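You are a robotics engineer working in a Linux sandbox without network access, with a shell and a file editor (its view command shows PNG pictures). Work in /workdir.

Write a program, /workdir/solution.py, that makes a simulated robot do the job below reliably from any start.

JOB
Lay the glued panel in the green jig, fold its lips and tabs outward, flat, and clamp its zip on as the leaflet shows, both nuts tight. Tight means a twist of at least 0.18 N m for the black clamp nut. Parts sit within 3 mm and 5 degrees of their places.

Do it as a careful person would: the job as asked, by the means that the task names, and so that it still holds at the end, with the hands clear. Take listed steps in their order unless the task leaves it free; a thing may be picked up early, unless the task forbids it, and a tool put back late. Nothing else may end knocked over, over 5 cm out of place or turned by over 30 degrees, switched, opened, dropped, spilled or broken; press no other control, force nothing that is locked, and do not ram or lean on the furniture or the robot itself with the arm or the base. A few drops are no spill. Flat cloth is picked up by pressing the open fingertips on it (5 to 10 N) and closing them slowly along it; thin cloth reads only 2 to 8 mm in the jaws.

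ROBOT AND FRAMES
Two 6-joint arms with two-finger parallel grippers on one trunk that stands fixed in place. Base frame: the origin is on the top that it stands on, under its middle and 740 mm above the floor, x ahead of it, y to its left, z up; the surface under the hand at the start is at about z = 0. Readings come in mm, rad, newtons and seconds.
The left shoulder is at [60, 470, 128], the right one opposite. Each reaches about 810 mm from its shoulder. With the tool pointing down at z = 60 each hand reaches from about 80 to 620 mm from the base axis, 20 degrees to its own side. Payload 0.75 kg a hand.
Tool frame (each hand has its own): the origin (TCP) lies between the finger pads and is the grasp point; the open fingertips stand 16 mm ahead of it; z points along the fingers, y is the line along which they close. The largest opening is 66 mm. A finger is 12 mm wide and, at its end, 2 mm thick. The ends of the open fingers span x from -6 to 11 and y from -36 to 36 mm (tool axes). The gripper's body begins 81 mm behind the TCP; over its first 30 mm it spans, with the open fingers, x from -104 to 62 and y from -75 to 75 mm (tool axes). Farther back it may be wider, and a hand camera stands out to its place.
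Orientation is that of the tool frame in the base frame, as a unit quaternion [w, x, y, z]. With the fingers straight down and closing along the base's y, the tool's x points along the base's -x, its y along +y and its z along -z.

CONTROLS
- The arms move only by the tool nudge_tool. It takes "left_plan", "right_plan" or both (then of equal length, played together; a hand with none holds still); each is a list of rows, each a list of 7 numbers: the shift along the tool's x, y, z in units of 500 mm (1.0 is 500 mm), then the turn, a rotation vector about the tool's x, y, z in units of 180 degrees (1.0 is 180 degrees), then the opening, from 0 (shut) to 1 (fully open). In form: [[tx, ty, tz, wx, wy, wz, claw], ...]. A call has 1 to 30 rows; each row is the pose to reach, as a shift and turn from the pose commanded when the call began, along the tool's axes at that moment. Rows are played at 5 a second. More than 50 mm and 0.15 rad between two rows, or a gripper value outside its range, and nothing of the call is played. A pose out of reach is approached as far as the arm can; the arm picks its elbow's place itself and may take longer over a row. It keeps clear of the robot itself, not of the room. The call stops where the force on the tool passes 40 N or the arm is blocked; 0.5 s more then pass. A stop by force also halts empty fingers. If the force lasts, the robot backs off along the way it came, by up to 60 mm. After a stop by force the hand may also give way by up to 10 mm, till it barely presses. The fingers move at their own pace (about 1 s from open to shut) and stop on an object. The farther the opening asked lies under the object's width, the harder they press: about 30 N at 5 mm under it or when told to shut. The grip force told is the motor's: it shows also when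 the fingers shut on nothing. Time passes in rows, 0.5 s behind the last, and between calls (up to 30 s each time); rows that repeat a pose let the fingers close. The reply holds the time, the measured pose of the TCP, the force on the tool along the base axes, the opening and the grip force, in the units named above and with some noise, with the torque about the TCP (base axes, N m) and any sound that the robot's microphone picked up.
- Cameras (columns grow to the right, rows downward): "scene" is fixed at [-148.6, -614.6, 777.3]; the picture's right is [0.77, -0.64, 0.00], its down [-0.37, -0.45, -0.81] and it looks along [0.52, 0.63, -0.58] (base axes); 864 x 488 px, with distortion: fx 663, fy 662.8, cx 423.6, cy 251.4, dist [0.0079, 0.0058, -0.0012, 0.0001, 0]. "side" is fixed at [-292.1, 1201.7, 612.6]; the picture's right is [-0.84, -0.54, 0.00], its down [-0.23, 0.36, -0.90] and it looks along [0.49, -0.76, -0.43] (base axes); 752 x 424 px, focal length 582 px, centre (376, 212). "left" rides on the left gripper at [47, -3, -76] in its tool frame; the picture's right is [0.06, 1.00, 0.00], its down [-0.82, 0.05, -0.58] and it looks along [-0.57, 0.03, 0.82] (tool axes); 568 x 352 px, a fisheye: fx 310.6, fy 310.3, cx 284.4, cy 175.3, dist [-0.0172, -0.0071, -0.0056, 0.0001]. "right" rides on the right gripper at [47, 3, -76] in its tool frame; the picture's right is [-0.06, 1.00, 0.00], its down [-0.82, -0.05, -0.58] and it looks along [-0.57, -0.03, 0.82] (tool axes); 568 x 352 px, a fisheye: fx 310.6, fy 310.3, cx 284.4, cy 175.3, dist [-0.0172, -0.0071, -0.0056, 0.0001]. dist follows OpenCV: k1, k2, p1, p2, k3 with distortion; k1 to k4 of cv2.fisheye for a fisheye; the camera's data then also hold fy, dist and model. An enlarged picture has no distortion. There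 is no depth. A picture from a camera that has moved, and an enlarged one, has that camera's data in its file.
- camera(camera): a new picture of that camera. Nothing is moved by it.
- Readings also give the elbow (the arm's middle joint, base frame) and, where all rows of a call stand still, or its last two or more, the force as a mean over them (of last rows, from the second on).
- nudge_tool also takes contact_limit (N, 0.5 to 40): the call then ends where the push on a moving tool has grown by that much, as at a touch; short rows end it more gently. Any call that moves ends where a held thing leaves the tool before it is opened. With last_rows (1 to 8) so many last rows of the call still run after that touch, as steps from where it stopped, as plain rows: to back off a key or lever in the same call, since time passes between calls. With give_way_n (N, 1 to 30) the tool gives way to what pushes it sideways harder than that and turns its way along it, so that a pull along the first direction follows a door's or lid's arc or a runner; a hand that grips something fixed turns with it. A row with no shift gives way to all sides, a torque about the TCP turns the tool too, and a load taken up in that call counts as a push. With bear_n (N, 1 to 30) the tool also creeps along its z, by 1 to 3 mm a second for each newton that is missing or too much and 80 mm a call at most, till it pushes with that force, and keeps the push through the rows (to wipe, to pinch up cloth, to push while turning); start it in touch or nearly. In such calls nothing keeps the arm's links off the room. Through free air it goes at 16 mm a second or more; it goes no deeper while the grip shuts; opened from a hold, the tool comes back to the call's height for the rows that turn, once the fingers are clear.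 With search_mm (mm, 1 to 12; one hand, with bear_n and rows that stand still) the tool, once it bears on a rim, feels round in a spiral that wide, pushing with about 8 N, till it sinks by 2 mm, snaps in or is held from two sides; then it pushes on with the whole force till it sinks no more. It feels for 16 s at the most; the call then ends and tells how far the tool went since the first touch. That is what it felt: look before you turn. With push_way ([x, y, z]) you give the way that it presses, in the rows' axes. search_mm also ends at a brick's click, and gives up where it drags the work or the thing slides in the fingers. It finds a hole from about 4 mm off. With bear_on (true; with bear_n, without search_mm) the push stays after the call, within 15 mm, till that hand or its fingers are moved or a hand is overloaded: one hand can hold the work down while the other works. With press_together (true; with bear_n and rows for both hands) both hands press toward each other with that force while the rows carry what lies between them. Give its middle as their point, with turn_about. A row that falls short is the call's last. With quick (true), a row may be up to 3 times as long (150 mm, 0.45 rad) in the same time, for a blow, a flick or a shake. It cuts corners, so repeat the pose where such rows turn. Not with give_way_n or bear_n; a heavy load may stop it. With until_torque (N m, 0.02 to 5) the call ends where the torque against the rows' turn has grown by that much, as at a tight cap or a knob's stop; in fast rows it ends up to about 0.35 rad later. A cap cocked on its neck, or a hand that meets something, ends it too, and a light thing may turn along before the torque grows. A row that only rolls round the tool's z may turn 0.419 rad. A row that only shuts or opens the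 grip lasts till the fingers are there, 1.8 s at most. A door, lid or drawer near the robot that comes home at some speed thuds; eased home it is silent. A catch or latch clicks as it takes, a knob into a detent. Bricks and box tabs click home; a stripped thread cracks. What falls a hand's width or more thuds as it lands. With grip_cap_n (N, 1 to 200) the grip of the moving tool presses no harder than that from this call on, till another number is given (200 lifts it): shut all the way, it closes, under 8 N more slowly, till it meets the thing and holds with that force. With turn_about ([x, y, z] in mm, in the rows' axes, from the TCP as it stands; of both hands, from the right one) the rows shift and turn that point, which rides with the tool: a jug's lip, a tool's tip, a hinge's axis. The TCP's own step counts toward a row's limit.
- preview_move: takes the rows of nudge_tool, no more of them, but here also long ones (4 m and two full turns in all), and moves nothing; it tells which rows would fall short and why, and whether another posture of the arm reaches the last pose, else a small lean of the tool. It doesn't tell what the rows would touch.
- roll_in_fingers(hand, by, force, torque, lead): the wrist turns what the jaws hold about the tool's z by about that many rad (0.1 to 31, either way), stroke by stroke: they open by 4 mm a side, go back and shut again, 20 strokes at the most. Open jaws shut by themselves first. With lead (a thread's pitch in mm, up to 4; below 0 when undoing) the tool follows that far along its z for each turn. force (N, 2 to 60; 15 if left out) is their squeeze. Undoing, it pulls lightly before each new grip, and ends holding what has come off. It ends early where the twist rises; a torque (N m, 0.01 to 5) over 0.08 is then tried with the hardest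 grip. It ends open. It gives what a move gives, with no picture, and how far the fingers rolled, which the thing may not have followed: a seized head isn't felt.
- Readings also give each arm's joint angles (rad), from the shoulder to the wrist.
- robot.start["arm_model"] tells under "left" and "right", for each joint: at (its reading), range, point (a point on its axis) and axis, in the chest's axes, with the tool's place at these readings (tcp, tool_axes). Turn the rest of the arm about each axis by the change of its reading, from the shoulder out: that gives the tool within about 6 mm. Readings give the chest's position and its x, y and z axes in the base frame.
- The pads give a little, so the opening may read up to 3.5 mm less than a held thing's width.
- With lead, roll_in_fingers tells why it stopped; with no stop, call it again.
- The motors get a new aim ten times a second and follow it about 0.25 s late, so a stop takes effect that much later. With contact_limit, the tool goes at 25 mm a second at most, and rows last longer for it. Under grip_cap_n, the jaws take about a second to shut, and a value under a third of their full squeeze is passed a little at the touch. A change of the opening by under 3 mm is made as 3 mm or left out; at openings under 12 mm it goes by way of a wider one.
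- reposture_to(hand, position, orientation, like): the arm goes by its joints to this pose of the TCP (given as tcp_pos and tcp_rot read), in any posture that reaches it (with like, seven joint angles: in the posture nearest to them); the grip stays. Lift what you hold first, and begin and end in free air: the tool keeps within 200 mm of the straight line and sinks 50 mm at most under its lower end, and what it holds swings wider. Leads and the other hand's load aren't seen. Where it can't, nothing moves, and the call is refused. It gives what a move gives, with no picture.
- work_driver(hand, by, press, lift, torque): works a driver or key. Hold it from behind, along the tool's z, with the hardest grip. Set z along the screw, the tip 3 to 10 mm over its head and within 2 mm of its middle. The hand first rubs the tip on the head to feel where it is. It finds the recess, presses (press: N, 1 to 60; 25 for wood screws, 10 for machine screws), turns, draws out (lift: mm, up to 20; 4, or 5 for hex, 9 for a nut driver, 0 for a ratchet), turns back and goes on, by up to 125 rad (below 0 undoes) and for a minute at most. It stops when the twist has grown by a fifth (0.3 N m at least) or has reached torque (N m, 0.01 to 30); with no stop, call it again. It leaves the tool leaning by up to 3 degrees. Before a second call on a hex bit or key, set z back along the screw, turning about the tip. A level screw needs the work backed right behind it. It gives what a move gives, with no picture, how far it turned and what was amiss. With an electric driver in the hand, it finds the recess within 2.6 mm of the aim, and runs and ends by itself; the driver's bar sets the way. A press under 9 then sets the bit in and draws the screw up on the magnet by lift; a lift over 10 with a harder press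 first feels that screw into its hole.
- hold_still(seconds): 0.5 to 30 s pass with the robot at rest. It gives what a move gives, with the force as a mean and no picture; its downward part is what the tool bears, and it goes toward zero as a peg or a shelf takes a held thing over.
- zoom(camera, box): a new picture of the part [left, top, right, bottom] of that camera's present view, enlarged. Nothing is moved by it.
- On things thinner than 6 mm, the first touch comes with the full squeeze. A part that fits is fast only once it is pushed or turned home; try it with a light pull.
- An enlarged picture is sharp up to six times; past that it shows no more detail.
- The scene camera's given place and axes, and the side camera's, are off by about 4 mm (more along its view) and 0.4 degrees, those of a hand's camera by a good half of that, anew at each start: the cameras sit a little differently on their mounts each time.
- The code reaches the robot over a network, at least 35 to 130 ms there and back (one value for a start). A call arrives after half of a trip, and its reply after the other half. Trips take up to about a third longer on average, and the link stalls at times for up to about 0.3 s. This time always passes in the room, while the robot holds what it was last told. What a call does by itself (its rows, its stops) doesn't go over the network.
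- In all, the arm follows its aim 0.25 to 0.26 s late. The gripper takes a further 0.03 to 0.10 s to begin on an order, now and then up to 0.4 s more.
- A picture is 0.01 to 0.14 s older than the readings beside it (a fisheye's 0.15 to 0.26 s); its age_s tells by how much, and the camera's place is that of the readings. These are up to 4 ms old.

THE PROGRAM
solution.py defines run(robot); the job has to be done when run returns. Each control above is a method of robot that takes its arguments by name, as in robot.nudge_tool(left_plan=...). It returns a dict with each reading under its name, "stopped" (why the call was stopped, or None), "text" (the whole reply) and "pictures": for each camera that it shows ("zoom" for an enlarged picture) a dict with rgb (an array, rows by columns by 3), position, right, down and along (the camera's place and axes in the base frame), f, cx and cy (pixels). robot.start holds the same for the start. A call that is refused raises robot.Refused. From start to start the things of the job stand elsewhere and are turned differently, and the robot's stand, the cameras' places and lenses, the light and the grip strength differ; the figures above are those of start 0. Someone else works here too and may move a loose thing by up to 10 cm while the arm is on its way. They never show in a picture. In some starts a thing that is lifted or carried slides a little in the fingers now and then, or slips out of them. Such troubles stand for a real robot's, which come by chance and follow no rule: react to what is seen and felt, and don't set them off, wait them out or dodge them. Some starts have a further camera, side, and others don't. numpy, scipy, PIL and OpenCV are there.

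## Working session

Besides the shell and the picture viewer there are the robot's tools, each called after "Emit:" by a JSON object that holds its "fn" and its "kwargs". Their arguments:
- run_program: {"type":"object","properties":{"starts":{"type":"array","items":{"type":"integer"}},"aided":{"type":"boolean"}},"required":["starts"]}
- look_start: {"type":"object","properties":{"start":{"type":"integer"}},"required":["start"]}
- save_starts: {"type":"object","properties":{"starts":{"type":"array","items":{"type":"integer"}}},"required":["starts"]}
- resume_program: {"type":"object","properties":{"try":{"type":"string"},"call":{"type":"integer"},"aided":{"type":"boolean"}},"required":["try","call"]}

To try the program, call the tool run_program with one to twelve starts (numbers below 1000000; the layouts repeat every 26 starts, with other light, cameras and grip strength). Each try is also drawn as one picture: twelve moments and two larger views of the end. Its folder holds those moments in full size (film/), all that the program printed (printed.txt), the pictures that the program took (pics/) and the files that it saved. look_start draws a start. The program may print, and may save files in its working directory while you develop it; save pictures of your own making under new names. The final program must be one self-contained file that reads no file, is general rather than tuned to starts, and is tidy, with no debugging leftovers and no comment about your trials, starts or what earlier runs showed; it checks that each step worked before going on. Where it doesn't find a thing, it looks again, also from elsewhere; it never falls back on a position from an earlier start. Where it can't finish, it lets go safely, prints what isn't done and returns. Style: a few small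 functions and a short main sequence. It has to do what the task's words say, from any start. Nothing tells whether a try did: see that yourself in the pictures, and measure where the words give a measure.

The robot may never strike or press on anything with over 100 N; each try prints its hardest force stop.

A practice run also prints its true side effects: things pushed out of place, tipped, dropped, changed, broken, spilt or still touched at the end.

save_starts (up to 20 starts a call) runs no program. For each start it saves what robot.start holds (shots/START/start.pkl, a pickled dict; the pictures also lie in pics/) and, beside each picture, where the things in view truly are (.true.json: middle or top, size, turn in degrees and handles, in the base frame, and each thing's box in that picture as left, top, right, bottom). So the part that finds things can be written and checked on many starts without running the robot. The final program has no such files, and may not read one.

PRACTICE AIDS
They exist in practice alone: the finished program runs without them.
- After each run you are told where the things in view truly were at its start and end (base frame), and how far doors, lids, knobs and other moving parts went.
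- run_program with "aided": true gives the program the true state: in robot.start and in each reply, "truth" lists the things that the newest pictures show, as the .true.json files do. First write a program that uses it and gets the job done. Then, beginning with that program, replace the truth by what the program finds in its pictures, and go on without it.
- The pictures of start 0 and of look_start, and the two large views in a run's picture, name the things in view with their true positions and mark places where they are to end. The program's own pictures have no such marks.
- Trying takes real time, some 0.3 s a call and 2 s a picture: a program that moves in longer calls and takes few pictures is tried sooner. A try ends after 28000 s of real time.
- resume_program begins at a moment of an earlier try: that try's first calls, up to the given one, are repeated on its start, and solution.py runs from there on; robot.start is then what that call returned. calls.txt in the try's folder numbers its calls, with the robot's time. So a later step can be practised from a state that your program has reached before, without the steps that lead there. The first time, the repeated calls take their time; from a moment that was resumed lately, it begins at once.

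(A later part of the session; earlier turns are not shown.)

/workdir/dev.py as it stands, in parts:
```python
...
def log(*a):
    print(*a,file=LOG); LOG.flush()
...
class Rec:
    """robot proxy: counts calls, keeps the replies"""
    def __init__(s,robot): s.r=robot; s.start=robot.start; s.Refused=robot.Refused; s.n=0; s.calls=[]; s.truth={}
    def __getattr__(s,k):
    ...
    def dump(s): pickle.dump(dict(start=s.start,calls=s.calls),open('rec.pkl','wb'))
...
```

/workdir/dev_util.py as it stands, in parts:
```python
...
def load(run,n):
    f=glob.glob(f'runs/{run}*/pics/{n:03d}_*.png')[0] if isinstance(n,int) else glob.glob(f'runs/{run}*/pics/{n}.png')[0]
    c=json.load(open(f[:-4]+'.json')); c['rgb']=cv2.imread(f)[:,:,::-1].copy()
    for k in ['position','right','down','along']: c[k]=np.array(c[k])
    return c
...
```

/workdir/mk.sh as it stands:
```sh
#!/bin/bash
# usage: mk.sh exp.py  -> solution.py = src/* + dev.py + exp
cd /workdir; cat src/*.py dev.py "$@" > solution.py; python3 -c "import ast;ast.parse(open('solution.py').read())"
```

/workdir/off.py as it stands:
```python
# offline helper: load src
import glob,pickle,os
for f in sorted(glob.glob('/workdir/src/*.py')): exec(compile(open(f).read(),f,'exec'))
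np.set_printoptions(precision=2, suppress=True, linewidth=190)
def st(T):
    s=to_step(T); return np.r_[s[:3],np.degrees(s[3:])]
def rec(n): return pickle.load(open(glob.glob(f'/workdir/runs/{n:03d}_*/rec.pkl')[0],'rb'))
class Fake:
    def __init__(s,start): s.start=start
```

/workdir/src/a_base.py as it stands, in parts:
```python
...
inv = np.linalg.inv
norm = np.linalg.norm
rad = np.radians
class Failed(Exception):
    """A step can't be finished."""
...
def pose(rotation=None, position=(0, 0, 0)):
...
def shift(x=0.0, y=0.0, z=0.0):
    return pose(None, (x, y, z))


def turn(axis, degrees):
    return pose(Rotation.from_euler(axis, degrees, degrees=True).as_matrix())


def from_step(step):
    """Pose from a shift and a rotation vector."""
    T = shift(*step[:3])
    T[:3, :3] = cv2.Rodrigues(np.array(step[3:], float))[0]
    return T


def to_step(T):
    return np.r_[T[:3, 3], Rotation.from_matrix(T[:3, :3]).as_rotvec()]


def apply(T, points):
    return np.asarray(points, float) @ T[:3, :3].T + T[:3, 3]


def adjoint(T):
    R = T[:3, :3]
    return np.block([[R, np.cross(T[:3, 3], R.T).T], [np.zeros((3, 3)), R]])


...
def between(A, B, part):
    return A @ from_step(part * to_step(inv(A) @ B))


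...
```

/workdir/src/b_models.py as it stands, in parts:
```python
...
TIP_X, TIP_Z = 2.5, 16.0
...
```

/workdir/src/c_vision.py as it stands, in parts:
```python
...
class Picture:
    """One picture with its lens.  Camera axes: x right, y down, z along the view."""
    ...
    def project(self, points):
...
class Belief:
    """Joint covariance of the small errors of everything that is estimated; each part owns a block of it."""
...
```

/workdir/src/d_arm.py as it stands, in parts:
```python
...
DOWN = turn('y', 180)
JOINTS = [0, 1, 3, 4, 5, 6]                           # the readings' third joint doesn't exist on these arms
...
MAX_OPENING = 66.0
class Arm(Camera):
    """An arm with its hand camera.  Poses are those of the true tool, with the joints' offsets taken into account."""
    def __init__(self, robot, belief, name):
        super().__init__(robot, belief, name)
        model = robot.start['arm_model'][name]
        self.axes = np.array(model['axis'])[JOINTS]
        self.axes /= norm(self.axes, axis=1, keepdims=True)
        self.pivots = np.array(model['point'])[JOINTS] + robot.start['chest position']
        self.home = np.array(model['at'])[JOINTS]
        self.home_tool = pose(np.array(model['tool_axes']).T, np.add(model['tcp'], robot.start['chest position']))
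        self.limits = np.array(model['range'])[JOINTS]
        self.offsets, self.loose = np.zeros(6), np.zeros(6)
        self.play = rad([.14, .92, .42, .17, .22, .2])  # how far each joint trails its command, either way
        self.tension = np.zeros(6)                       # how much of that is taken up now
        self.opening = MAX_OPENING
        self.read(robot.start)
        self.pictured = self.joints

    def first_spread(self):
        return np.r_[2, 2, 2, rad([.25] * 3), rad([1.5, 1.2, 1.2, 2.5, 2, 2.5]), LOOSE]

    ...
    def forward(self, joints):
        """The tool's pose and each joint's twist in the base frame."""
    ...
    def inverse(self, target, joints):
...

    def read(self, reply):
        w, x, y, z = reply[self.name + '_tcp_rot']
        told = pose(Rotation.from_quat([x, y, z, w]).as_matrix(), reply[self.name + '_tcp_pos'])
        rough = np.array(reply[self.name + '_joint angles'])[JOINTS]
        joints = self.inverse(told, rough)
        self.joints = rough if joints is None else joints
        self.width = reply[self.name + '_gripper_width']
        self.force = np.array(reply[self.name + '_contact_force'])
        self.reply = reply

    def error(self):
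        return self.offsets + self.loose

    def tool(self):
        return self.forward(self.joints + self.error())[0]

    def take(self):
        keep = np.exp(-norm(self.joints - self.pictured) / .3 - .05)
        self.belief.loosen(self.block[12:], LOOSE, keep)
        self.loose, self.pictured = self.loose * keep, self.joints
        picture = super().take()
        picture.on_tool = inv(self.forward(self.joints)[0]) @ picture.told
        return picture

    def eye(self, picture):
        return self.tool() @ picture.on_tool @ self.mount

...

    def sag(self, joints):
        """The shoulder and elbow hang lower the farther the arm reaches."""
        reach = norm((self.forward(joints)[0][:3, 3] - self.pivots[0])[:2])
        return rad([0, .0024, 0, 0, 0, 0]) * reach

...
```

```bash
cd /workdir && cat > m_set.py <<'EOF'
exec(open('off.py').read())
for run in (9,11):
  D=rec(run); rb=Fake(D['start']); B=Belief(); L=Arm(rb,B,'left')
  print(D['start']['arm_model']['left']) if run==9 else 0
  res=[]
  for n,(k,kw,r) in enumerate(D['calls']):
    if 'left_tcp_pos' in r:
        w,x,y,z=r['left_tcp_rot']; told=pose(Rotation.from_quat([x,y,z,w]).as_matrix(),r['left_tcp_pos'])
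        q=np.array(r['left_joint angles'])[JOINTS]; T=L.forward(q)[0]
        res.append(np.r_[told[:3,3]-T[:3,3],st(inv(T)@told)[3:]])
        if run==11 and n<14: print(r['left_tcp_pos'],r['left_tcp_rot'],r['left_joint angles'],res[-1],r['left_elbow'])
  res=np.array(res); print(res.mean(0),res.std(0),abs(res).max(0))
D=rec(9)
for k,kw,r in D['calls']:
    if k=='camera' and kw['camera']=='left': print({a:b for a,b in r['pictures']['left'].items() if a!='rgb'}); break
EOF
python3 m_set.py
```

```text
{'at': [0.34435, -0.11222, 0.0, 1.45979, 0.00035, 1.80572, 0.34208], 'range': [[-3.05433, 3.05433], [-1.81514, 1.22173], [0.0, 0.0], [0.03491, 3.10669], [-3.05433, 3.05433], [-1.8326, 2.19911], [-3.05433, 3.05433]], 'point': [[60.0, 470.0, -48.0], [60.0, 470.0, 0.0], [60.0, 470.0, 0.0], [84.1, 461.4, 304.8], [267.7, 395.5, 349.1], [359.4, 362.6, 371.3], [358.3, 363.0, 266.5]], 'axis': [[0.0, 0.0, -1.0], [0.3376, 0.9413, 0.0], [0.0, 0.0, 0.0], [0.3376, 0.9413, 0.0], [-0.9179, 0.3292, -0.2214], [0.3377, 0.9413, -0.0003], [0.011, -0.0036, 0.9999]], 'slides': [False, False, False, False, False, False, False], 'tcp': [357.3, 363.3, 171.5], 'tool_axes': [[-0.9999, 0.0016, 0.0102], [0.0016, 1.0, 0.0036], [-0.0102, 0.0036, -0.9999]]}
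[ 0.02  0.02 -0.03 -0.01  0.01 -0.02] [0.22 0.27 0.38 0.07 0.08 0.06] [0.5  0.73 0.84 0.15 0.17 0.19]
[329.4, 111.2, 117.9] [-0.006, 0.706, 0.708, 0.002] [0.929, 0.354, 0.0, 1.457, -0.005, 1.344, -0.641] [ 0.09  0.01  0.19  0.09 -0.08 -0.14] [155.9, 342.0, 389.0]
[329.9, 110.1, 117.8] [-0.005, 0.707, 0.707, 0.002] [0.929, 0.356, 0.0, 1.454, -0.005, 1.344, -0.641] [ 0.11 -0.45  0.12  0.05 -0.12  0.02] [155.9, 342.1, 388.0]
[323.7, 110.7, 96.2] [-0.032, 0.707, 0.706, 0.001] [0.935, 0.396, 0.0, 1.466, 0.007, 1.344, -0.639] [ 0.43 -0.21 -0.2   0.01 -0.01  0.04] [161.0, 333.2, 381.9]
[322.9, 111.1, 95.2] [-0.033, 0.707, 0.706, 0.001] [0.935, 0.398, 0.0, 1.468, 0.007, 1.344, -0.639] [ 0.01 -0.33  0.24 -0.04 -0.11  0.05] [162.1, 332.1, 381.9]
[322.7, 111.3, 94.8] [-0.033, 0.707, 0.706, 0.001] [0.935, 0.398, 0.0, 1.468, 0.007, 1.344, -0.639] [-0.19 -0.13 -0.16 -0.04 -0.11  0.05] [162.1, 332.1, 381.9]
[322.6, 111.9, 93.9] [-0.036, 0.707, 0.706, 0.001] [0.935, 0.4, 0.0, 1.47, 0.007, 1.344, -0.639] [ 0.09 -0.04  0.37  0.06 -0.05  0.05] [162.0, 332.0, 381.0]
[319.7, 111.6, 86.7] [-0.045, 0.707, 0.706, 0.003] [0.941, 0.415, 0.0, 1.47, 0.007, 1.347, -0.635] [ 0.03  0.29 -0.23  0.04 -0.01 -0.07] [164.2, 327.9, 379.0]
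[319.5, 111.8, 86.2] [-0.046, 0.707, 0.706, 0.003] [0.941, 0.415, 0.0, 1.471, 0.007, 1.347, -0.635] [ 0.    0.25 -0.46  0.09  0.02 -0.06] [164.0, 328.0, 378.0]
[319.3, 111.8, 85.7] [-0.047, 0.707, 0.706, 0.004] [0.941, 0.415, 0.0, 1.471, 0.007, 1.347, -0.635] [-0.2   0.25 -0.96  0.09  0.19 -0.07] [164.0, 328.0, 378.0]
[318.8, 112.5, 84.9] [-0.048, 0.707, 0.705, 0.004] [0.941, 0.417, 0.0, 1.473, 0.007, 1.347, -0.635] [-0.3   0.41 -0.34  0.03  0.09  0.01] [164.0, 328.0, 378.0]
[318.7, 112.6, 84.5] [-0.049, 0.707, 0.705, 0.004] [0.941, 0.419, 0.0, 1.475, 0.007, 1.347, -0.635] [-0.01 -0.04  0.67 -0.02 -0.02  0.02] [164.0, 328.0, 378.0]
[318.5, 112.8, 84.1] [-0.051, 0.707, 0.705, 0.004] [0.941, 0.419, 0.0, 1.475, 0.007, 1.349, -0.635] [ 0.03 -0.16  0.23  0.07  0.05  0.02] [163.9, 326.9, 378.0]
[318.2, 113.0, 83.6] [-0.051, 0.707, 0.705, 0.004] [0.941, 0.419, 0.0, 1.477, 0.007, 1.349, -0.635] [ 0.07 -0.43  0.26  0.   -0.04  0.02] [163.9, 326.9, 378.0]
[318.0, 113.7, 82.6] [-0.052, 0.707, 0.705, 0.004] [0.941, 0.421, 0.0, 1.478, 0.007, 1.349, -0.635] [ 0.1  -0.04  0.4  -0.02 -0.1   0.02] [163.9, 326.9, 378.0]
[ 0.03  0.01 -0.01  0.02 -0.01 -0.01] [0.24 0.22 0.37 0.06 0.07 0.06] [0.49 0.45 0.96 0.14 0.19 0.17]
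{'position': array([174.7, 106.6, 285.1]), 'right': array([-0.06,  1.  ,  0.  ]), 'down': array([0.82, 0.05, 0.58]), 'along': array([ 0.57,  0.04, -0.82]), 'f': 310.6, 'cx': 284.4, 'cy': 175.3, 'fy': 310.3, 'dist': array([-0.02, -0.01, -0.01,  0.  ]), 'model': 'fisheye', 'age_s': 0.188}
```

```bash
cd /workdir && python3 - <<'EOF'
s=open('src/d_arm.py').read()
a=s.index("        self.play = rad(")
b=s.index("    def first_spread")
s=s[:a]+'''        self.play = rad([.13, 1.05, .4, .15, .23, .2])   # how far each joint trails its command, either way
        self.bias = np.zeros(6)                          # the middle of that play
        self.way = np.zeros(6)                           # which way each joint went last
        self.opening = MAX_OPENING
        self.read(robot.start)
        self.command, self.pictured = self.joints, self.joints
        self.on_tool = inv(self.forward(self.joints)[0]) @ Picture(robot.start['pictures'][name]).told

'''+s[b:]
a=s.index("    def read(self")
b=s.index("        self.width = reply")
s=s[:a]+'''    def read(self, reply):
        """The joint angles are told coarsely; the tool's pose refines them."""
        w, x, y, z = reply[self.name + '_tcp_rot']
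        told = pose(Rotation.from_quat([x, y, z, w]).as_matrix(), reply[self.name + '_tcp_pos'])
        joints = np.array(reply[self.name + '_joint angles'])[JOINTS]
        T, twists = self.forward(joints)
        weights = np.r_[[rad(.5)] * 3, [1] * 3]
        rows = weights[:, None] * (adjoint(inv(T)) @ twists)
        self.joints = joints + np.linalg.solve(rows.T @ rows + np.eye(6), rows.T @ (weights * to_step(inv(T) @ told)))
'''+s[b:]
s=s.replace('''        picture.on_tool = inv(self.forward(self.joints)[0]) @ picture.told
''','''        self.joints = self.inverse(picture.told @ inv(self.on_tool), self.joints)
''').replace("picture.on_tool @ self.mount","self.on_tool @ self.mount")
a=s.index("    def sag(self")
s=s[:a]+'''    def middle(self, joints):
        """The command that holds these joint angles without strain; the shoulder sags with the reach."""
        reach = norm((self.forward(joints)[0][:3, 3] - self.pivots[0])[:2])
        return joints + self.bias - rad([0, .0024, 0, 0, 0, 0]) * reach

    def send(self, commands, opening=None, **options):
        """Play rows of joint commands.  False if the call was stopped."""
        self.opening = self.opening if opening is None else opening
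        origin, rows, last = inv(self.forward(self.command)[0]), [], np.eye(4)
        for command in commands:
            T = origin @ self.forward(command)[0]
            step = to_step(inv(last) @ T)
            count = int(max(norm(step[:3]) / 48, norm(step[3:]) / .145)) + 1
            rows += [to_step(between(last, T, k / count)) for k in range(1, count + 1)]
            last = T
        claw = float(np.clip(self.opening / MAX_OPENING, 0, 1))
        plan = [[*map(float, row / (500, 500, 500, np.pi, np.pi, np.pi)), claw] for row in rows]
        self.read(self.robot.nudge_tool(**{self.name + '_plan': plan}, **options))
        self.command = self.middle(self.joints) if self.reply['stopped'] else commands[-1]
        return not self.reply['stopped']

    def follow(self, path, opening=None, free=True, **options):
        """Go through joint readings, leading each joint by its friction.  In free air, learn that friction."""
        for first in range(0, len(path), 20):
            start, commands = self.joints, []
            lead = np.clip(self.command - self.middle(start), -self.play, self.play)
            for last, joints in zip([start] + path[first:], path[first:first + 20]):
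                lead = np.clip(lead + (joints - last) * self.play / rad(.04), -self.play, self.play)
                commands.append(self.middle(joints) + lead)
            rest = [commands[-1]] * 2 + [self.middle(joints)] if free else []
            if not self.send(commands + rest, opening, **options):
                return False
            if free:
                way = np.sign(lead) * (abs(lead) >= self.play)
                excess = (commands[-1] - self.middle(self.joints) - lead) * abs(way)
                wider = .25 * excess * way * (way == -self.way) * (norm(joints - start) < .1)
                self.play, self.bias = self.play + wider, self.bias + excess - wider * way
                self.way = np.where(way == 0, self.way, way)
        return True

    def move(self, *targets, pace=40.0, opening=None, free=True):
        path = self.plan(targets, pace)
        if path is None:
            raise Failed(f"the {self.name} hand can't reach its place")
        if not self.follow(path, opening, free):
            raise Failed(f'the {self.name} hand was stopped: {self.reply["stopped"]}')

    def miss(self, target, lever=100.0):
        """The larger of the fingertips' distance from the target and what the turn makes at a lever."""
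        step = to_step(inv(target @ shift(z=TIP_Z)) @ self.tool() @ shift(z=TIP_Z))
        return max(norm(step[:3]), norm(step[3:]) * lever)

    def settle(self, target, within=.5, lever=100.0, tries=5):
        for _ in range(tries):
            if self.miss(target, lever) < within:
                break
            self.move(target, pace=10)

    def grip(self, opening, rows=4, **options):
        self.send([self.command] * rows, opening, **options)
'''
open('src/d_arm.py','w').write(s)
EOF
cat > e2.py <<'EOF'
def main(robot):
    B=Belief(); L=Arm(robot,B,'left')
    rng=np.random.default_rng(0)
    for base in [shift(330,110,70)@turn('z',-90)@DOWN,shift(300,400,70)@turn('z',-90)@DOWN]:
      for k in range(6):
        T=base@from_step(np.r_[rng.normal(0,[1,3][k%2],3),rng.normal(0,.005,3)])
        for i in range(3):
            L.move(T,pace=10 if k else 40); log(k,i,st(inv(T)@L.tool()),np.degrees(L.play),np.degrees(L.bias))
        L.read(robot.hold_still(seconds=3)); log('  h',st(inv(T)@L.tool()))
EOF
./mk.sh e2.py
```

```text
(no output)
```

Emit:
{"fn": "run_program", "kwargs": {"starts": [4], "aided": true}}

```text
start 4: the program ran to its end; ended at 100 s after 48 calls; force stops 0; side effects: none; picture: runs/012_start4/film.png
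truly, at the start (base frame, mm): glued purse panel middle [232.0, 416.0, 15.0], turned -99.0 degrees; black zip middle [355.0, -118.0, 17.0], turned -20.0 degrees; white stiffener frame middle [332.0, -179.0, 15.0], turned -20.0 degrees; red press pad middle [438.0, 115.0, 17.0], turned -90.0 degrees; press bar middle [502.0, 115.0, 18.0], turned -90.0 degrees; black clamp nut middle [439.0, 270.0, 8.0], turned 130.0 degrees; black clamp nut middle [502.0, 337.0, 8.0], turned -74.0 degrees; letter e type middle [388.0, -467.0, 20.0], turned -90.0 degrees; letter r type middle [388.0, -511.0, 20.0], turned 90.0 degrees; letter t type middle [442.0, -489.0, 20.0], turned -90.0 degrees; letter m type middle [442.0, -533.0, 20.0], turned -90.0 degrees; slotted plate middle [370.0, -365.0, 17.0], turned 0.0 degrees; type board middle [415.0, -555.0, 5.0], turned -90.0 degrees; plate rest middle [370.0, -365.0, 7.0], turned -90.0 degrees; leaflet middle [609.0, -555.0, 133.0], turned -90.0 degrees; upper window lip middle [269.0, 410.0, 19.0], turned to 68.0 degrees (shut 0.0, open 110.0)
truly, at the end (base frame, mm): glued purse panel middle [232.0, 416.0, 15.0], turned -99.0 degrees; black zip middle [355.0, -118.0, 17.0], turned -20.0 degrees; white stiffener frame middle [332.0, -179.0, 15.0], turned -20.0 degrees; red press pad middle [438.0, 115.0, 17.0], turned -90.0 degrees; press bar middle [502.0, 115.0, 18.0], turned -90.0 degrees; black clamp nut middle [439.0, 270.0, 8.0], turned 130.0 degrees; black clamp nut middle [502.0, 337.0, 8.0], turned -74.0 degrees; upper window lip middle [269.0, 410.0, 19.0], turned to 68.0 degrees (shut 0.0, open 110.0); lower window lip middle [256.0, 412.0, 19.0], turned to 68.0 degrees (shut 0.0, open 110.0); panel rest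 middle [232.0, 416.0, 7.0], turned -99.0 degrees; first end tab middle [276.0, 496.0, 18.0], turned to 68.0 degrees (shut 0.0, open 110.0); letter e type middle [388.0, -467.0, 20.0], turned -90.0 degrees; letter r type middle [388.0, -511.0, 20.0], turned 90.0 degrees; letter t type middle [442.0, -489.0, 20.0], turned -90.0 degrees; letter m type middle [442.0, -533.0, 20.0], turned -90.0 degrees; slotted plate middle [370.0, -365.0, 17.0], turned 0.0 degrees
truly, parts that move: upper window lip turns from 0 (shut) to 110 (open) degrees: 68 at the start, 68 to 68 on the way, 68 at the end; lower window lip turns from 0 (shut) to 110 (open) degrees: 68 at the start, 68 to 68 on the way, 68 at the end; first end tab turns from 0 (shut) to 110 (open) degrees: 68 at the start, 68 to 68 on the way, 68 at the end
```

```bash
cd /workdir && cat runs/012*/log.txt
```

```text
0 0 [ 0.74  0.03 -2.36 -0.44 -0.03 -0.09] [0.13 1.05 0.4  0.15 0.23 0.2 ] [-0.09  0.45 -0.24  0.36  0.08 -0.32]
0 1 [ 1.3  -0.09 -0.73 -0.12  0.32 -0.03] [0.14 1.05 0.4  0.15 0.17 0.2 ] [-0.12  0.58 -0.3   0.67 -0.11 -0.5 ]
0 2 [-1.21 -0.83  0.23  0.28 -0.09 -0.06] [0.14 1.05 0.4  0.15 0.2  0.2 ] [-0.12  0.42 -0.1   0.37 -0.22 -0.51]
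  h [-1.12 -0.39 -0.05  0.27 -0.14 -0.1 ]
1 0 [ 0.68  1.81 -0.68 -0.41  0.    0.09] [0.14 1.02 0.39 0.06 0.2  0.2 ] [-0.02  0.5  -0.12  0.63 -0.05 -0.46]
1 1 [-0.42 -0.26  1.48  0.06  0.21  0.12] [0.12 0.96 0.39 0.08 0.19 0.2 ] [-0.09  0.3  -0.12  0.7  -0.09 -0.46]
1 2 [ 0.18  0.74 -0.39  0.17 -0.13  0.07] [0.07 0.96 0.39 0.08 0.21 0.2 ] [ 0.05  0.28  0.01  0.46 -0.16 -0.46]
  h [-0.19  0.94 -1.38  0.08 -0.25  0.08]
2 0 [ 0.14 -0.31 -1.49 -0.28 -0.05  0.25] [0.04 1.04 0.43 0.03 0.23 0.2 ] [-0.03  0.49 -0.11  0.62 -0.1  -0.4 ]
2 1 [ 0.02 -0.11  1.01 -0.11  0.15  0.1 ] [0.06 1.04 0.43 0.08 0.23 0.2 ] [-0.1   0.4  -0.17  0.76 -0.01 -0.45]
2 2 [-0.7   0.54 -1.05  0.12 -0.14  0.09] [0.06 1.05 0.43 0.08 0.23 0.14] [-0.02  0.36  0.15  0.56 -0.23 -0.27]
  h [-0.81  0.63 -1.38  0.09 -0.15  0.14]
3 0 [-0.83 -0.41  0.79  0.04 -0.05 -0.02] [0.06 1.02 0.44 0.08 0.23 0.14] [-0.09  0.27  0.17  0.49 -0.23 -0.34]
3 1 [ 0.16 -0.33  0.47  0.07  0.06  0.09] [0.06 1.03 0.44 0.08 0.23 0.14] [-0.11  0.24  0.17  0.48 -0.24 -0.26]
3 2 [-0.19 -0.13  0.06  0.02 -0.1   0.07] [0.06 1.03 0.45 0.08 0.23 0.16] [-0.11  0.24  0.13  0.48 -0.24 -0.18]
  h [ 0.19 -0.16  0.08 -0.07 -0.01  0.08]
4 0 [ 0.21  1.12 -0.44 -0.12 -0.14 -0.35] [0.1  1.03 0.45 0.08 0.2  0.16] [-0.02  0.3   0.13  0.49 -0.15 -0.41]
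4 1 [ 0.9  -0.97 -0.18  0.1   0.36  0.17] [0.1  1.04 0.45 0.08 0.11 0.16] [-0.1   0.32  0.13  0.49 -0.42 -0.39]
4 2 [-0.47  0.55 -0.44 -0.23 -0.08 -0.05] [0.11 1.04 0.45 0.12 0.08 0.16] [-0.14  0.32  0.13  0.6  -0.32 -0.39]
  h [-0.38  0.48 -0.53 -0.26 -0.04 -0.03]
5 0 [-0.61 -0.23  0.19 -0.05 -0.26  0.31] [0.1  1.04 0.49 0.12 0.15 0.16] [-0.15  0.39  0.02  0.48 -0.09 -0.05]
5 1 [-0.22  0.73  0.13  0.   -0.01 -0.08] [0.1  1.04 0.49 0.12 0.15 0.15] [-0.15  0.27  0.18  0.47 -0.13 -0.06]
5 2 [ 0.6  -0.34  1.16  0.04  0.15 -0.02] [0.1  1.05 0.45 0.12 0.15 0.15] [-0.16  0.23  0.06  0.47 -0.13 -0.06]
  h [ 0.8  -0.24  0.86  0.04  0.14 -0.07]
0 0 [-0.75  1.4  -3.32 -0.73 -0.61 -0.27] [0.1  1.05 0.45 0.12 0.15 0.15] [ 0.08  0.92  0.14  0.   -0.01  0.15]
0 1 [ 0.27 -2.73  2.7   0.83  0.09 -0.31] [0.1  0.96 0.45 0.17 0.1  0.1 ] [ 0.08  0.63 -0.11 -0.13 -0.17 -0.01]
0 2 [-0.2   0.58 -0.99 -0.16 -0.14  0.47] [ 0.1   0.92  0.43  0.17  0.11 -0.05] [ 0.08  0.73 -0.04 -0.23 -0.19  0.43]
  h [-0.11  0.8  -1.12 -0.23 -0.19  0.39]
1 0 [ 0.49  0.06  2.18  0.35  0.28 -0.14] [ 0.11  0.79  0.44  0.17  0.11 -0.05] [ 0.06  0.34 -0.02 -0.01 -0.11  0.14]
1 1 [-0.41  0.74 -1.46 -0.45 -0.18 -0.15] [ 0.11  0.71  0.44  0.15  0.15 -0.05] [ 0.06  0.59 -0.02 -0.06  0.01  0.03]
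1 2 [-0.63  0.18  0.85  0.07 -0.12  0.08] [ 0.11  0.66  0.44  0.19  0.15 -0.05] [ 0.06  0.45 -0.02 -0.18  0.16  0.17]
  h [-0.55 -0.08  0.95  0.1  -0.11  0.08]
2 0 [-0.2   0.31 -0.17  0.03 -0.    0.02] [ 0.11  0.67  0.44  0.19  0.17 -0.05] [ 0.04  0.4   0.08 -0.19  0.11  0.18]
2 1 [ 0.27 -0.22 -0.08  0.    0.2   0.1 ] [ 0.11  0.67  0.44  0.19  0.17 -0.05] [ 0.04  0.43  0.07 -0.19  0.04  0.04]
2 2 [ 0.4  -0.27  0.03  0.01  0.13  0.15] [ 0.11  0.67  0.44  0.19  0.17 -0.05] [ 0.03  0.43  0.07 -0.04 -0.    0.08]
  h [ 0.32 -0.44  0.04  0.03  0.12  0.16]
3 0 [ 0.22 -2.34  0.11 -0.11  0.05  0.07] [ 0.07  0.79  0.56  0.19  0.2  -0.05] [-0.1   0.78 -0.3   0.05  0.09 -0.06]
3 1 [-0.67  0.6   0.06 -0.09  0.05  0.07] [ 0.11  0.79  0.56  0.19  0.2  -0.05] [-0.23  0.68 -0.21  0.14  0.17 -0.21]
3 2 [-0.3  -0.38  0.3   0.15 -0.13  0.03] [ 0.11  0.81  0.56  0.19  0.2  -0.05] [-0.18  0.63 -0.22 -0.06  0.13 -0.02]
  h [-0.23  0.56 -0.16  0.04 -0.15 -0.08]
4 0 [ 0.59  0.61 -0.62 -0.04 -0.05 -0.1 ] [ 0.11  0.81  0.56  0.2   0.22 -0.05] [ 0.02  0.67 -0.11 -0.1   0.06  0.1 ]
4 1 [ 0.7  -1.29  0.49  0.3   0.04  0.22] [ 0.14  0.81  0.56  0.2   0.22 -0.05] [ 0.1   0.67 -0.24 -0.15 -0.12  0.45]
4 2 [-0.05  1.29 -1.13 -0.27  0.16 -0.32] [ 0.14  0.81  0.5   0.2   0.22 -0.05] [-0.02  0.67 -0.07  0.13 -0.18 -0.13]
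  h [-0.3   0.96 -1.01 -0.2   0.05 -0.28]
5 0 [ 0.1   0.06  0.08 -0.07 -0.25 -0.02] [ 0.09  0.82  0.5   0.2   0.22 -0.05] [ 0.13  0.72 -0.16  0.13 -0.03  0.19]
5 1 [-0.17  0.07  0.19  0.   -0.2   0.11] [ 0.12  0.82  0.5   0.2   0.24 -0.05] [ 0.22  0.71 -0.19 -0.1   0.04  0.56]
5 2 [-1.58  0.06 -0.56  0.08 -0.09 -0.14] [ 0.12  0.82  0.5   0.2   0.24 -0.05] [-0.04  0.71 -0.19 -0.23 -0.14  0.23]
  h [-1.43  0.35 -0.73  0.05 -0.11 -0.21]
```

```bash
cd /workdir && head -c 1200 runs/011*/calls.txt; echo; python3 - <<'EOF'
exec(open('off.py').read())
D=rec(11)
print(D['calls'][2][1]); print(D['calls'][2][2]['text'])
for dec in (3,9):
    rb=Fake(D['start']); B=Belief(); L=Arm(rb,B,'left'); C=L.forward(L.joints)[0]
    out=[]
    for n,(k,kw,r) in enumerate(D['calls']):
        if k=='nudge_tool':
            row=np.round(np.array(kw['left_plan'][-1][:6]),dec)*(500,500,500,np.pi,np.pi,np.pi)
            C=C@from_step(row); L.read(D['calls'][min(n+3,len(D['calls'])-1)][2]); qn=L.inverse(C,L.joints)
            if n==0: q0=qn
            print(dec,n,np.degrees(qn-q0),np.degrees(L.joints-q0),np.degrees(qn-L.joints))
EOF
```

```text
1 3.6 s nudge_tool
2 6.2 s hold_still
3 7.1 s nudge_tool
4 8.2 s hold_still
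5 9.3 s hold_still
6 13.0 s hold_still
7 13.9 s nudge_tool
8 15.0 s hold_still
9 16.1 s hold_still
10 19.7 s hold_still
11 20.5 s nudge_tool
12 21.6 s hold_still
13 22.8 s hold_still
14 26.4 s hold_still
15 27.2 s nudge_tool
16 28.3 s hold_still
17 29.4 s hold_still
18 33.0 s hold_still
19 33.8 s nudge_tool
20 35.0 s hold_still
21 36.1 s hold_still
22 39.7 s hold_still
23 40.5 s nudge_tool
24 41.6 s hold_still
25 42.7 s hold_still
26 46.5 s hold_still
27 47.3 s nudge_tool
28 48.4 s hold_still
29 49.5 s hold_still
30 53.2 s hold_still
31 54.0 s nudge_tool
32 55.1 s hold_still
33 56.2 s hold_still
34 59.8 s hold_still
35 60.6 s nudge_tool
36 61.7 s hold_still
37 62.8 s hold_still
38 66.5 s hold_still
39 67.3 s nudge_tool
40 68.4 s hold_still
41 69.5 s hold_still
42 73.2 s hold_still
43 74.3 s nudge_tool
44 75.4 s hold_still
45 76.5 s hold_still
46 80.2 s hold_still
47 81.0 s nudge_tool
48 82.1 s hold_still
49 83.2 s hold_still
50 86.8 s hold_still
51 87.7 s nudge_tool
52 88.8 s hold_still
53 89.9 s hold_still
54 93.6 s hold_still

{'left_plan': [[0.009183482255374542, -0.019287121823816734, 0.05518004289174857, 0.017617565685212635, 0.01931623124143535, -0.0017373440176504525, 1.0]]}
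t: 7.1
left_tcp_pos: [323.7, 110.7, 96.2]
left_tcp_rot: [-0.032, 0.707, 0.706, 0.001]
left_contact_force: [1.9, -1.6, 3.3]
left_wrist_torque: [-0.01, -0.07, -0.03]
left_gripper_width: 66.1
left_grip_force: 0.1
left_joint angles: [0.935, 0.396, 0.0, 1.466, 0.007, 1.344, -0.639]
left_elbow: [161.0, 333.2, 381.9]
right_tcp_pos: [395.9, -469.5, 204.2]
right_tcp_rot: [-0.004, 0.001, 1.0, 0.001]
right_contact_force: [0.9, -0.1, 1.0]
right_wrist_torque: [0.02, 0.21, 0.01]
right_gripper_width: 66.1
right_grip_force: 0.1
right_joint angles: [0.0, -0.068, 0.0, 1.73, 0.002, 1.491, 0.002]
right_elbow: [98.9, -469.9, 431.0]
left joints allow a turn about the tool's z of: [2.269, -3.665]
chest position: [0.0, -0.0, 128.0]
chest axes: [[1.0, 0.0, 0.0], [0.0, 1.0, 0.0], [0.0, 0.0, 1.0]]
3 0 [0. 0. 0. 0. 0. 0.] [0.46 2.32 1.01 0.03 0.6  0.67] [-0.46 -2.32 -1.01 -0.03 -0.6  -0.67]
3 2 [0.4  2.82 1.14 0.57 0.72 0.58] [0.43 2.42 1.13 0.04 0.66 0.65] [-0.03  0.4   0.01  0.54  0.07 -0.07]
3 6 [0.55 3.76 1.47 0.72 1.1  0.86] [ 0.79  3.43  1.39 -0.    0.85  0.91] [-0.24  0.33  0.08  0.72  0.25 -0.05]
3 10 [0.59 4.04 1.64 0.8  1.15 0.87] [0.77 3.61 1.6  0.03 0.92 0.89] [-0.18  0.43  0.04  0.78  0.23 -0.03]
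3 14 [0.59 4.04 1.64 0.8  1.15 0.87] [0.82 3.68 1.76 0.01 0.94 0.92] [-0.22  0.35 -0.12  0.79  0.22 -0.05]
3 18 [0.44 2.99 1.37 0.66 0.82 0.6 ] [0.63 3.62 1.43 0.   0.87 0.77] [-0.19 -0.63 -0.06  0.66 -0.05 -0.17]
3 22 [0.29 2.09 0.89 0.42 0.69 0.34] [ 0.59  3.5   1.11 -0.28  0.82  0.69] [-0.3  -1.41 -0.22  0.7  -0.13 -0.35]
3 26 [0.26 1.82 0.73 0.34 0.62 0.33] [ 0.38  3.31  0.79 -0.1   0.8   0.47] [-0.12 -1.49 -0.06  0.44 -0.17 -0.14]
3 30 [0.18 1.37 0.54 0.22 0.51 0.29] [ 0.35  3.14  0.54 -0.25  0.75  0.48] [-0.16 -1.77 -0.    0.48 -0.24 -0.19]
3 34 [-0.11 -0.57 -0.17 -0.1  -0.02 -0.08] [ 0.26  1.21 -0.21 -0.59  0.33  0.38] [-0.36 -1.78  0.04  0.49 -0.35 -0.46]
3 38 [-0.01  0.33  0.31  0.11  0.12  0.14] [ 0.23  1.15 -0.14 -0.49  0.27  0.43] [-0.24 -0.82  0.45  0.6  -0.15 -0.29]
3 42 [0.1  1.22 0.8  0.34 0.24 0.36] [ 0.38  1.24  0.45 -0.2   0.39  0.47] [-0.28 -0.02  0.36  0.54 -0.15 -0.11]
3 46 [0.14 1.51 0.96 0.41 0.31 0.37] [ 0.36  1.45  0.41 -0.2   0.76  0.38] [-0.22  0.05  0.55  0.61 -0.45 -0.01]
3 50 [0.17 1.79 1.11 0.49 0.37 0.38] [ 0.37  1.73  0.6  -0.15  0.74  0.42] [-0.2   0.06  0.52  0.64 -0.37 -0.04]
9 0 [0. 0. 0. 0. 0. 0.] [ 0.5   2.36  0.98 -0.02  0.62  0.75] [-0.5  -2.36 -0.98  0.02 -0.62 -0.75]
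9 2 [0.45 2.79 1.19 0.48 0.7  0.61] [ 0.46  2.47  1.09 -0.01  0.68  0.73] [-0.01  0.33  0.1   0.49  0.02 -0.13]
9 6 [0.6  3.72 1.59 0.64 0.93 0.81] [ 0.83  3.48  1.35 -0.05  0.86  1.  ] [-0.23  0.25  0.23  0.69  0.07 -0.19]
9 10 [0.65 4.   1.7  0.69 1.   0.87] [ 0.81  3.65  1.56 -0.02  0.94  0.98] [-0.16  0.35  0.14  0.71  0.06 -0.11]
9 14 [0.65 4.   1.7  0.69 1.   0.87] [ 0.85  3.73  1.72 -0.04  0.96  1.01] [-0.21  0.27 -0.02  0.73  0.04 -0.14]
9 18 [0.5  3.07 1.31 0.53 0.77 0.67] [ 0.67  3.67  1.39 -0.05  0.89  0.86] [-0.17 -0.6  -0.08  0.57 -0.12 -0.19]
9 22 [0.35 2.14 0.91 0.37 0.54 0.46] [ 0.63  3.54  1.07 -0.33  0.84  0.78] [-0.28 -1.4  -0.16  0.69 -0.3  -0.31]
9 26 [0.3  1.86 0.79 0.32 0.47 0.4 ] [ 0.42  3.35  0.75 -0.14  0.82  0.56] [-0.12 -1.49  0.04  0.46 -0.35 -0.16]
9 30 [0.23 1.4  0.59 0.24 0.35 0.3 ] [ 0.38  3.19  0.5  -0.3   0.77  0.57] [-0.16 -1.79  0.09  0.54 -0.42 -0.26]
9 34 [-0.08 -0.47 -0.2  -0.08 -0.12 -0.1 ] [ 0.29  1.26 -0.25 -0.64  0.35  0.47] [-0.37 -1.72  0.05  0.56 -0.46 -0.57]
9 38 [0.08 0.47 0.2  0.08 0.12 0.1 ] [ 0.27  1.2  -0.18 -0.54  0.28  0.52] [-0.19 -0.73  0.37  0.62 -0.17 -0.42]
9 42 [0.23 1.4  0.59 0.24 0.35 0.3 ] [ 0.41  1.29  0.41 -0.25  0.41  0.56] [-0.19  0.11  0.18  0.49 -0.06 -0.26]
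9 46 [0.27 1.68 0.71 0.29 0.42 0.36] [ 0.39  1.5   0.37 -0.25  0.78  0.47] [-0.12  0.18  0.34  0.53 -0.36 -0.1 ]
9 50 [0.32 1.96 0.83 0.33 0.49 0.42] [ 0.4   1.78  0.56 -0.2   0.76  0.51] [-0.09  0.18  0.27  0.53 -0.27 -0.08]
```

```bash
cd /workdir && cat > e2.py <<'EOF'
def main(robot):
    B=Belief(); L=Arm(robot,B,'left')
    L.move(shift(330,110,150)@turn('z',-90)@DOWN)
    def show(tag): log(tag,'lag',np.degrees(L.command-L.joints),'cart',st(inv(L.forward(L.command)[0])@L.forward(L.joints)[0]))
    w=rad([1,1,1,1,1,1])
    L.send([L.command+2*w]*3); show('s')
    for k in range(16): L.send([L.command+.1*w]*3); show('a')
    for k in range(10): L.send([L.command+.4*w]*3); show('b')
    for k in range(12): L.send([L.command+.1*w*(1,0,0,0,0,0)]*3); show('c')
EOF
./mk.sh e2.py
```

```text
(no output)
```

Emit:
{"fn": "run_program", "kwargs": {"starts": [4], "aided": true}}

```text
start 4: the program ran to its end; ended at 52 s after 40 calls; force stops 0; side effects: none; picture: runs/013_start4/film.png
truly, at the start (base frame, mm): glued purse panel middle [232.0, 416.0, 15.0], turned -99.0 degrees; black zip middle [355.0, -118.0, 17.0], turned -20.0 degrees; white stiffener frame middle [332.0, -179.0, 15.0], turned -20.0 degrees; red press pad middle [438.0, 115.0, 17.0], turned -90.0 degrees; press bar middle [502.0, 115.0, 18.0], turned -90.0 degrees; black clamp nut middle [439.0, 270.0, 8.0], turned 130.0 degrees; black clamp nut middle [502.0, 337.0, 8.0], turned -74.0 degrees; letter e type middle [388.0, -467.0, 20.0], turned -90.0 degrees; letter r type middle [388.0, -511.0, 20.0], turned 90.0 degrees; letter t type middle [442.0, -489.0, 20.0], turned -90.0 degrees; letter m type middle [442.0, -533.0, 20.0], turned -90.0 degrees; slotted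 plate middle [370.0, -365.0, 17.0], turned 0.0 degrees; type board middle [415.0, -555.0, 5.0], turned -90.0 degrees; plate rest middle [370.0, -365.0, 7.0], turned -90.0 degrees; leaflet middle [609.0, -555.0, 133.0], turned -90.0 degrees; upper window lip middle [269.0, 410.0, 19.0], turned to 68.0 degrees (shut 0.0, open 110.0)
truly, at the end (base frame, mm): glued purse panel middle [232.0, 416.0, 15.0], turned -99.0 degrees; black zip middle [355.0, -118.0, 17.0], turned -20.0 degrees; white stiffener frame middle [332.0, -179.0, 15.0], turned -20.0 degrees; red press pad middle [438.0, 115.0, 17.0], turned -90.0 degrees; press bar middle [502.0, 115.0, 18.0], turned -90.0 degrees; black clamp nut middle [439.0, 270.0, 8.0], turned 130.0 degrees; black clamp nut middle [502.0, 337.0, 8.0], turned -74.0 degrees; letter e type middle [388.0, -467.0, 20.0], turned -90.0 degrees; letter r type middle [388.0, -511.0, 20.0], turned 90.0 degrees; letter t type middle [442.0, -489.0, 20.0], turned -90.0 degrees; letter m type middle [442.0, -533.0, 20.0], turned -90.0 degrees; slotted plate middle [370.0, -365.0, 17.0], turned 0.0 degrees; type board middle [415.0, -555.0, 5.0], turned -90.0 degrees; plate rest middle [370.0, -365.0, 7.0], turned -90.0 degrees; leaflet middle [609.0, -555.0, 133.0], turned -90.0 degrees; bar rest middle [470.0, 115.0, 7.0], turned -90.0 degrees
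truly, parts that move: upper window lip turns from 0 (shut) to 110 (open) degrees: 68 at the start, 68 to 68 on the way, 68 at the end
```

```bash
cd /workdir && cat runs/013*/log.txt
```

```text
s lag [ 0.01  0.53  0.1   0.51  0.17 -0.18] cart [ 0.42  1.69 -4.52 -0.87 -0.38 -0.11]
a lag [-0.16  0.47  0.1   0.6   0.21 -0.24] cart [-0.19  0.98 -4.02 -0.94 -0.29  0.  ]
a lag [-0.08  0.13  0.21  0.7  -0.24 -0.2 ] cart [ 1.05  1.39 -2.05 -0.63  0.32 -0.03]
a lag [-0.1   0.19  0.29  0.79 -0.11 -0.11] cart [ 0.57  1.89 -2.95 -0.86  0.15  0.08]
a lag [-0.05  0.28  0.38  0.56  0.   -0.01] cart [-0.25  1.89 -4.08 -0.84 -0.23  0.12]
a lag [-0.08  0.34  0.21  0.69  0.11 -0.04] cart [ 0.14  1.84 -3.65 -0.94 -0.16  0.14]
a lag [-0.18  0.35  0.3   0.77  0.15 -0.08] cart [-0.49  1.71 -4.13 -1.09 -0.21  0.2 ]
a lag [-0.07  0.    0.34  0.47 -0.13 -0.26] cart [-0.18  1.34 -1.79 -0.52  0.09 -0.13]
a lag [-0.04  0.06  0.32  0.59 -0.08 -0.12] cart [ 0.14  1.87 -2.1  -0.66  0.09 -0.  ]
a lag [-0.01  0.14  0.41  0.72 -0.12 -0.08] cart [ 0.36  2.45 -3.15 -0.83  0.04  0.02]
a lag [-0.07  0.21  0.33  0.46 -0.01 -0.15] cart [-0.37  1.3  -3.22 -0.68 -0.17 -0.01]
a lag [ 0.01  0.21  0.34  0.54  0.12 -0.13] cart [-0.34  2.33 -3.39 -0.82 -0.27 -0.06]
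a lag [ 0.02  0.3   0.29  0.66  0.16 -0.14] cart [ 0.07  2.62 -3.75 -0.95 -0.26 -0.07]
a lag [ 0.06  0.14  0.32  0.68  0.   -0.05] cart [ 0.49  2.79 -2.75 -0.81 -0.02 -0.02]
a lag [ 0.01  0.24  0.38  0.76  0.1  -0.07] cart [ 0.06  2.97 -3.79 -1.02 -0.19  0.01]
a lag [-0.08  0.12  0.33  0.77 -0.08 -0.12] cart [ 0.34  2.13 -2.56 -0.85  0.12  0.04]
a lag [-0.03  0.19  0.43  0.76 -0.03 -0.09] cart [ 0.07  2.55 -3.63 -0.95 -0.08  0.03]
b lag [-0.06  0.25  0.42  0.85  0.18  0.08] cart [-0.42  2.96 -3.99 -1.18 -0.25  0.24]
b lag [ 0.01  0.37  0.23  0.65  0.21 -0.18] cart [ 0.06  2.33 -3.88 -0.98 -0.35 -0.1 ]
b lag [0.16 0.37 0.11 0.55 0.41 0.2 ] cart [ 0.28  3.11 -3.29 -0.91 -0.48  0.11]
b lag [-0.01  0.36  0.15  0.82  0.46  0.01] cart [-0.16  3.01 -3.31 -1.21 -0.39  0.11]
b lag [ 0.26  0.44  0.11  0.46  0.43 -0.05] cart [ 0.41  3.34 -3.82 -0.85 -0.65 -0.22]
b lag [ 0.02  0.21  0.1   0.65  0.29 -0.24] cart [ 0.2   2.44 -2.01 -0.86 -0.19 -0.2 ]
b lag [0.09 0.25 0.34 0.58 0.27 0.01] cart [-0.42  2.89 -3.54 -0.91 -0.47  0.01]
b lag [-0.03  0.2   0.37  0.75  0.22 -0.13] cart [-0.53  2.61 -3.27 -1.05 -0.3  -0.02]
b lag [-0.2   0.37  0.14  0.77  0.17 -0.18] cart [ 0.07  1.02 -3.02 -1.05 -0.16  0.08]
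b lag [ 0.08  0.45  0.15  0.56  0.38 -0.27] cart [ 0.    2.26 -3.82 -0.94 -0.6  -0.26]
c lag [ 0.17  0.45  0.1   0.56  0.38 -0.27] cart [ 0.4   2.77 -3.66 -0.9  -0.59 -0.35]
c lag [ 0.12  0.32  0.1   0.57  0.34 -0.3 ] cart [ 0.29  2.66 -2.75 -0.83 -0.42 -0.36]
c lag [ 0.01  0.25  0.09  0.62  0.05 -0.31] cart [ 0.87  1.7  -2.13 -0.73 -0.04 -0.26]
c lag [ 0.07  0.24  0.1   0.66  0.03 -0.32] cart [ 1.12  2.24 -2.17 -0.74 -0.02 -0.34]
c lag [ 0.05  0.15  0.16  0.64  0.01 -0.3 ] cart [ 0.81  2.2  -1.85 -0.7   0.02 -0.3 ]
c lag [ 0.07  0.14  0.14  0.66  0.01 -0.34] cart [ 0.98  2.4  -1.76 -0.7   0.05 -0.37]
c lag [ 0.16  0.14  0.1   0.68  0.02 -0.35] cart [ 1.36  2.94 -1.62 -0.68  0.06 -0.45]
c lag [ 0.12  0.13  0.1   0.64  0.03 -0.47] cart [ 1.13  2.61 -1.49 -0.66  0.05 -0.54]
c lag [ 0.1   0.07  0.14  0.63 -0.02 -0.3 ] cart [ 1.01  2.56 -1.34 -0.62  0.11 -0.36]
c lag [ 0.02  0.06  0.14  0.68 -0.02 -0.32] cart [ 0.85  2.19 -1.16 -0.68  0.16 -0.3 ]
c lag [ 0.13  0.06  0.12  0.63  0.   -0.3 ] cart [ 1.09  2.73 -1.17 -0.6   0.11 -0.39]
c lag [ 0.22  0.04  0.11  0.63  0.02 -0.31] cart [ 1.33  3.3  -1.08 -0.57  0.1  -0.48]
```

```bash
cd /workdir && python3 - <<'EOF'
s=open('src/d_arm.py').read()
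s=s.replace('''        self.play = rad([.13, 1.05, .4, .15, .23, .2])   # how far each joint trails its command, either way
        self.bias = np.zeros(6)                          # the middle of that play
        self.way = np.zeros(6)                           # which way each joint went last
''','''        self.bias = np.zeros(6)
''')
a=s.index("    def middle(self")
b=s.index("    def send(self")
s=s[:a]+'''    def friction(self, joints):
        """The command that holds these angles without strain, and how far each joint trails it either way."""
        reach = norm((self.forward(joints)[0][:3, 3] - self.pivots[0])[:2])
        return joints + self.bias - rad([0, .003 * reach - .6, 0, 0, 0, 0]), rad([.13, .5 + .0012 * reach, .42, .17, .22, .2])

'''+s[b:]
s=s.replace("self.command = self.middle(self.joints) if","self.command = self.friction(self.joints)[0] if")
a=s.index("    def follow(self")
b=s.index("    def move(self")
s=s[:a]+'''    def follow(self, path, opening=None, free=True, **options):
        """Go through joint readings, leading each joint by its friction.  In free air, learn from where it ends."""
        for first in range(0, len(path), 20):
            start, commands = self.joints, []
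            lead = self.command - self.friction(start)[0]
            for last, joints in zip([start] + path[first:], path[first:first + 20]):
                middle, play = self.friction(joints)
                lead = np.clip(lead + (joints - last) * play / rad(.04), -play, play)
                commands.append(middle + lead)
            if not self.send(commands + [commands[-1], commands[-1], middle] * free, opening, **options):
                return False
            if free:
                self.bias += (joints - self.joints) * (abs(lead) >= play) * (.8 if norm(joints - start) > .1 else .4)
        return True

'''+s[b:]
a=s.index("    def miss(self")
b=s.index("    def grip(self")
s=s[:a]+'''    def settle(self, target, within=.5, levers=(40, 40, 120), tries=6):
        """Bring the fingertips to the target.  Joints stick and jump, so small errors are left to the wrist."""
        weights = np.r_[1, 1, .4, levers]
        for _ in range(tries):
            T, twists = self.forward(self.joints + self.error())
            tip = inv(T @ shift(z=TIP_Z))
            miss, rates = to_step(tip @ target @ shift(z=TIP_Z)), adjoint(tip) @ twists
            if norm(weights * miss) < within:
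                break
            used = (abs(np.linalg.solve(rates, miss)) > rad(.2)) | (np.arange(6) > 2)
            step = np.zeros(6)
            step[used] = np.linalg.lstsq(weights[:, None] * rates[:, used], weights * miss, rcond=None)[0]
            step[abs(step) < rad(.05)] = 0
            if not step.any() or not self.follow([self.joints + step]):
                break

'''+s[b:]
open('src/d_arm.py','w').write(s)
EOF
cat >> dev.py <<'EOF'
def save(tag,robot,**objs):
    S={}
    for n,o in objs.items():
        S[n]={k:v for k,v in o.__dict__.items() if isinstance(v,(np.ndarray,float,int,bool,np.floating))}
        S[n]['_holder']=getattr(getattr(o,'holder',None),'name',None)
    pickle.dump(dict(S=S,start=robot.first,n=robot.n,truth=robot.truth),open(f'ck_{tag}.pkl','wb')); log('checkpoint',tag,'call',robot.n)
def restore_start(robot,path):
    import glob
    D=pickle.load(open(glob.glob('/workdir/runs/'+path)[0],'rb')); robot.now=robot.start; robot.start=robot.first=D['start']; robot.n=D['n']; robot.truth=D['truth']; return D['S']
def restore(S,**objs):
    arms={o.name:o for o in objs.values() if isinstance(o,Arm)}
    for n,o in objs.items():
        if n not in S: continue
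        h=S[n].pop('_holder'); o.__dict__.update(S[n])
        if isinstance(o,Thing): o.holder=arms.get(h)
def snap(robot,cam,name,box=None):
    r=robot.zoom(camera=cam,box=box)['pictures']['zoom'] if box else robot.camera(camera=cam)['pictures'][cam]
    cv2.imwrite(name+'.png',np.asarray(r['rgb'])[:,:,::-1])
def zoom_on(robot,cam,P,half,name):
    pic=Picture(robot.start['pictures'][cam]); T=inv(pic.told); u,v=pic.project(apply(T,np.array(P,float))); r=half*pic.lens['f']/apply(T,np.array(P,float))[2]
    W,H=pic.size; snap(robot,cam,name,[int(max(u-r,0)),int(max(v-r*.6,0)),int(min(u+r,W)),int(min(v+r*.6,H))])
def lips(robot): return {k[:6]:(t.get('now'),) for k,t in robot.truth.items() if 'now' in t}
def tr(robot,name):
    t=[t for k,t in robot.truth.items() if name in k][0]; return (t['centre'],t['yaw'],t['tilt'],t['foot_top_z'])
EOF
sed -i 's/def __init__(s,robot): s.r=robot; s.start=robot.start;/def __init__(s,robot): s.r=robot; s.first=s.start=robot.start;/; s/s.truth={}$/s.truth={t["name"]:t for t in robot.start.get("truth",[])}/' dev.py
cat > e2.py <<'EOF'
def main(robot):
    B=Belief(); L=Arm(robot,B,'left')
    rng=np.random.default_rng(0)
    for base in [shift(330,110,70)@turn('z',-90)@DOWN,shift(300,400,70)@turn('z',-90)@DOWN]:
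      L.move(base)
      for k in range(6):
        T=base@from_step(np.r_[rng.normal(0,[1,3][k%2],3),rng.normal(0,.005,3)]); n=robot.n
        L.settle(T); log(k,robot.n-n,st(inv(T@shift(z=16))@L.tool()@shift(z=16)),np.degrees(L.bias))
EOF
./mk.sh e2.py
```

```text
(no output)
```

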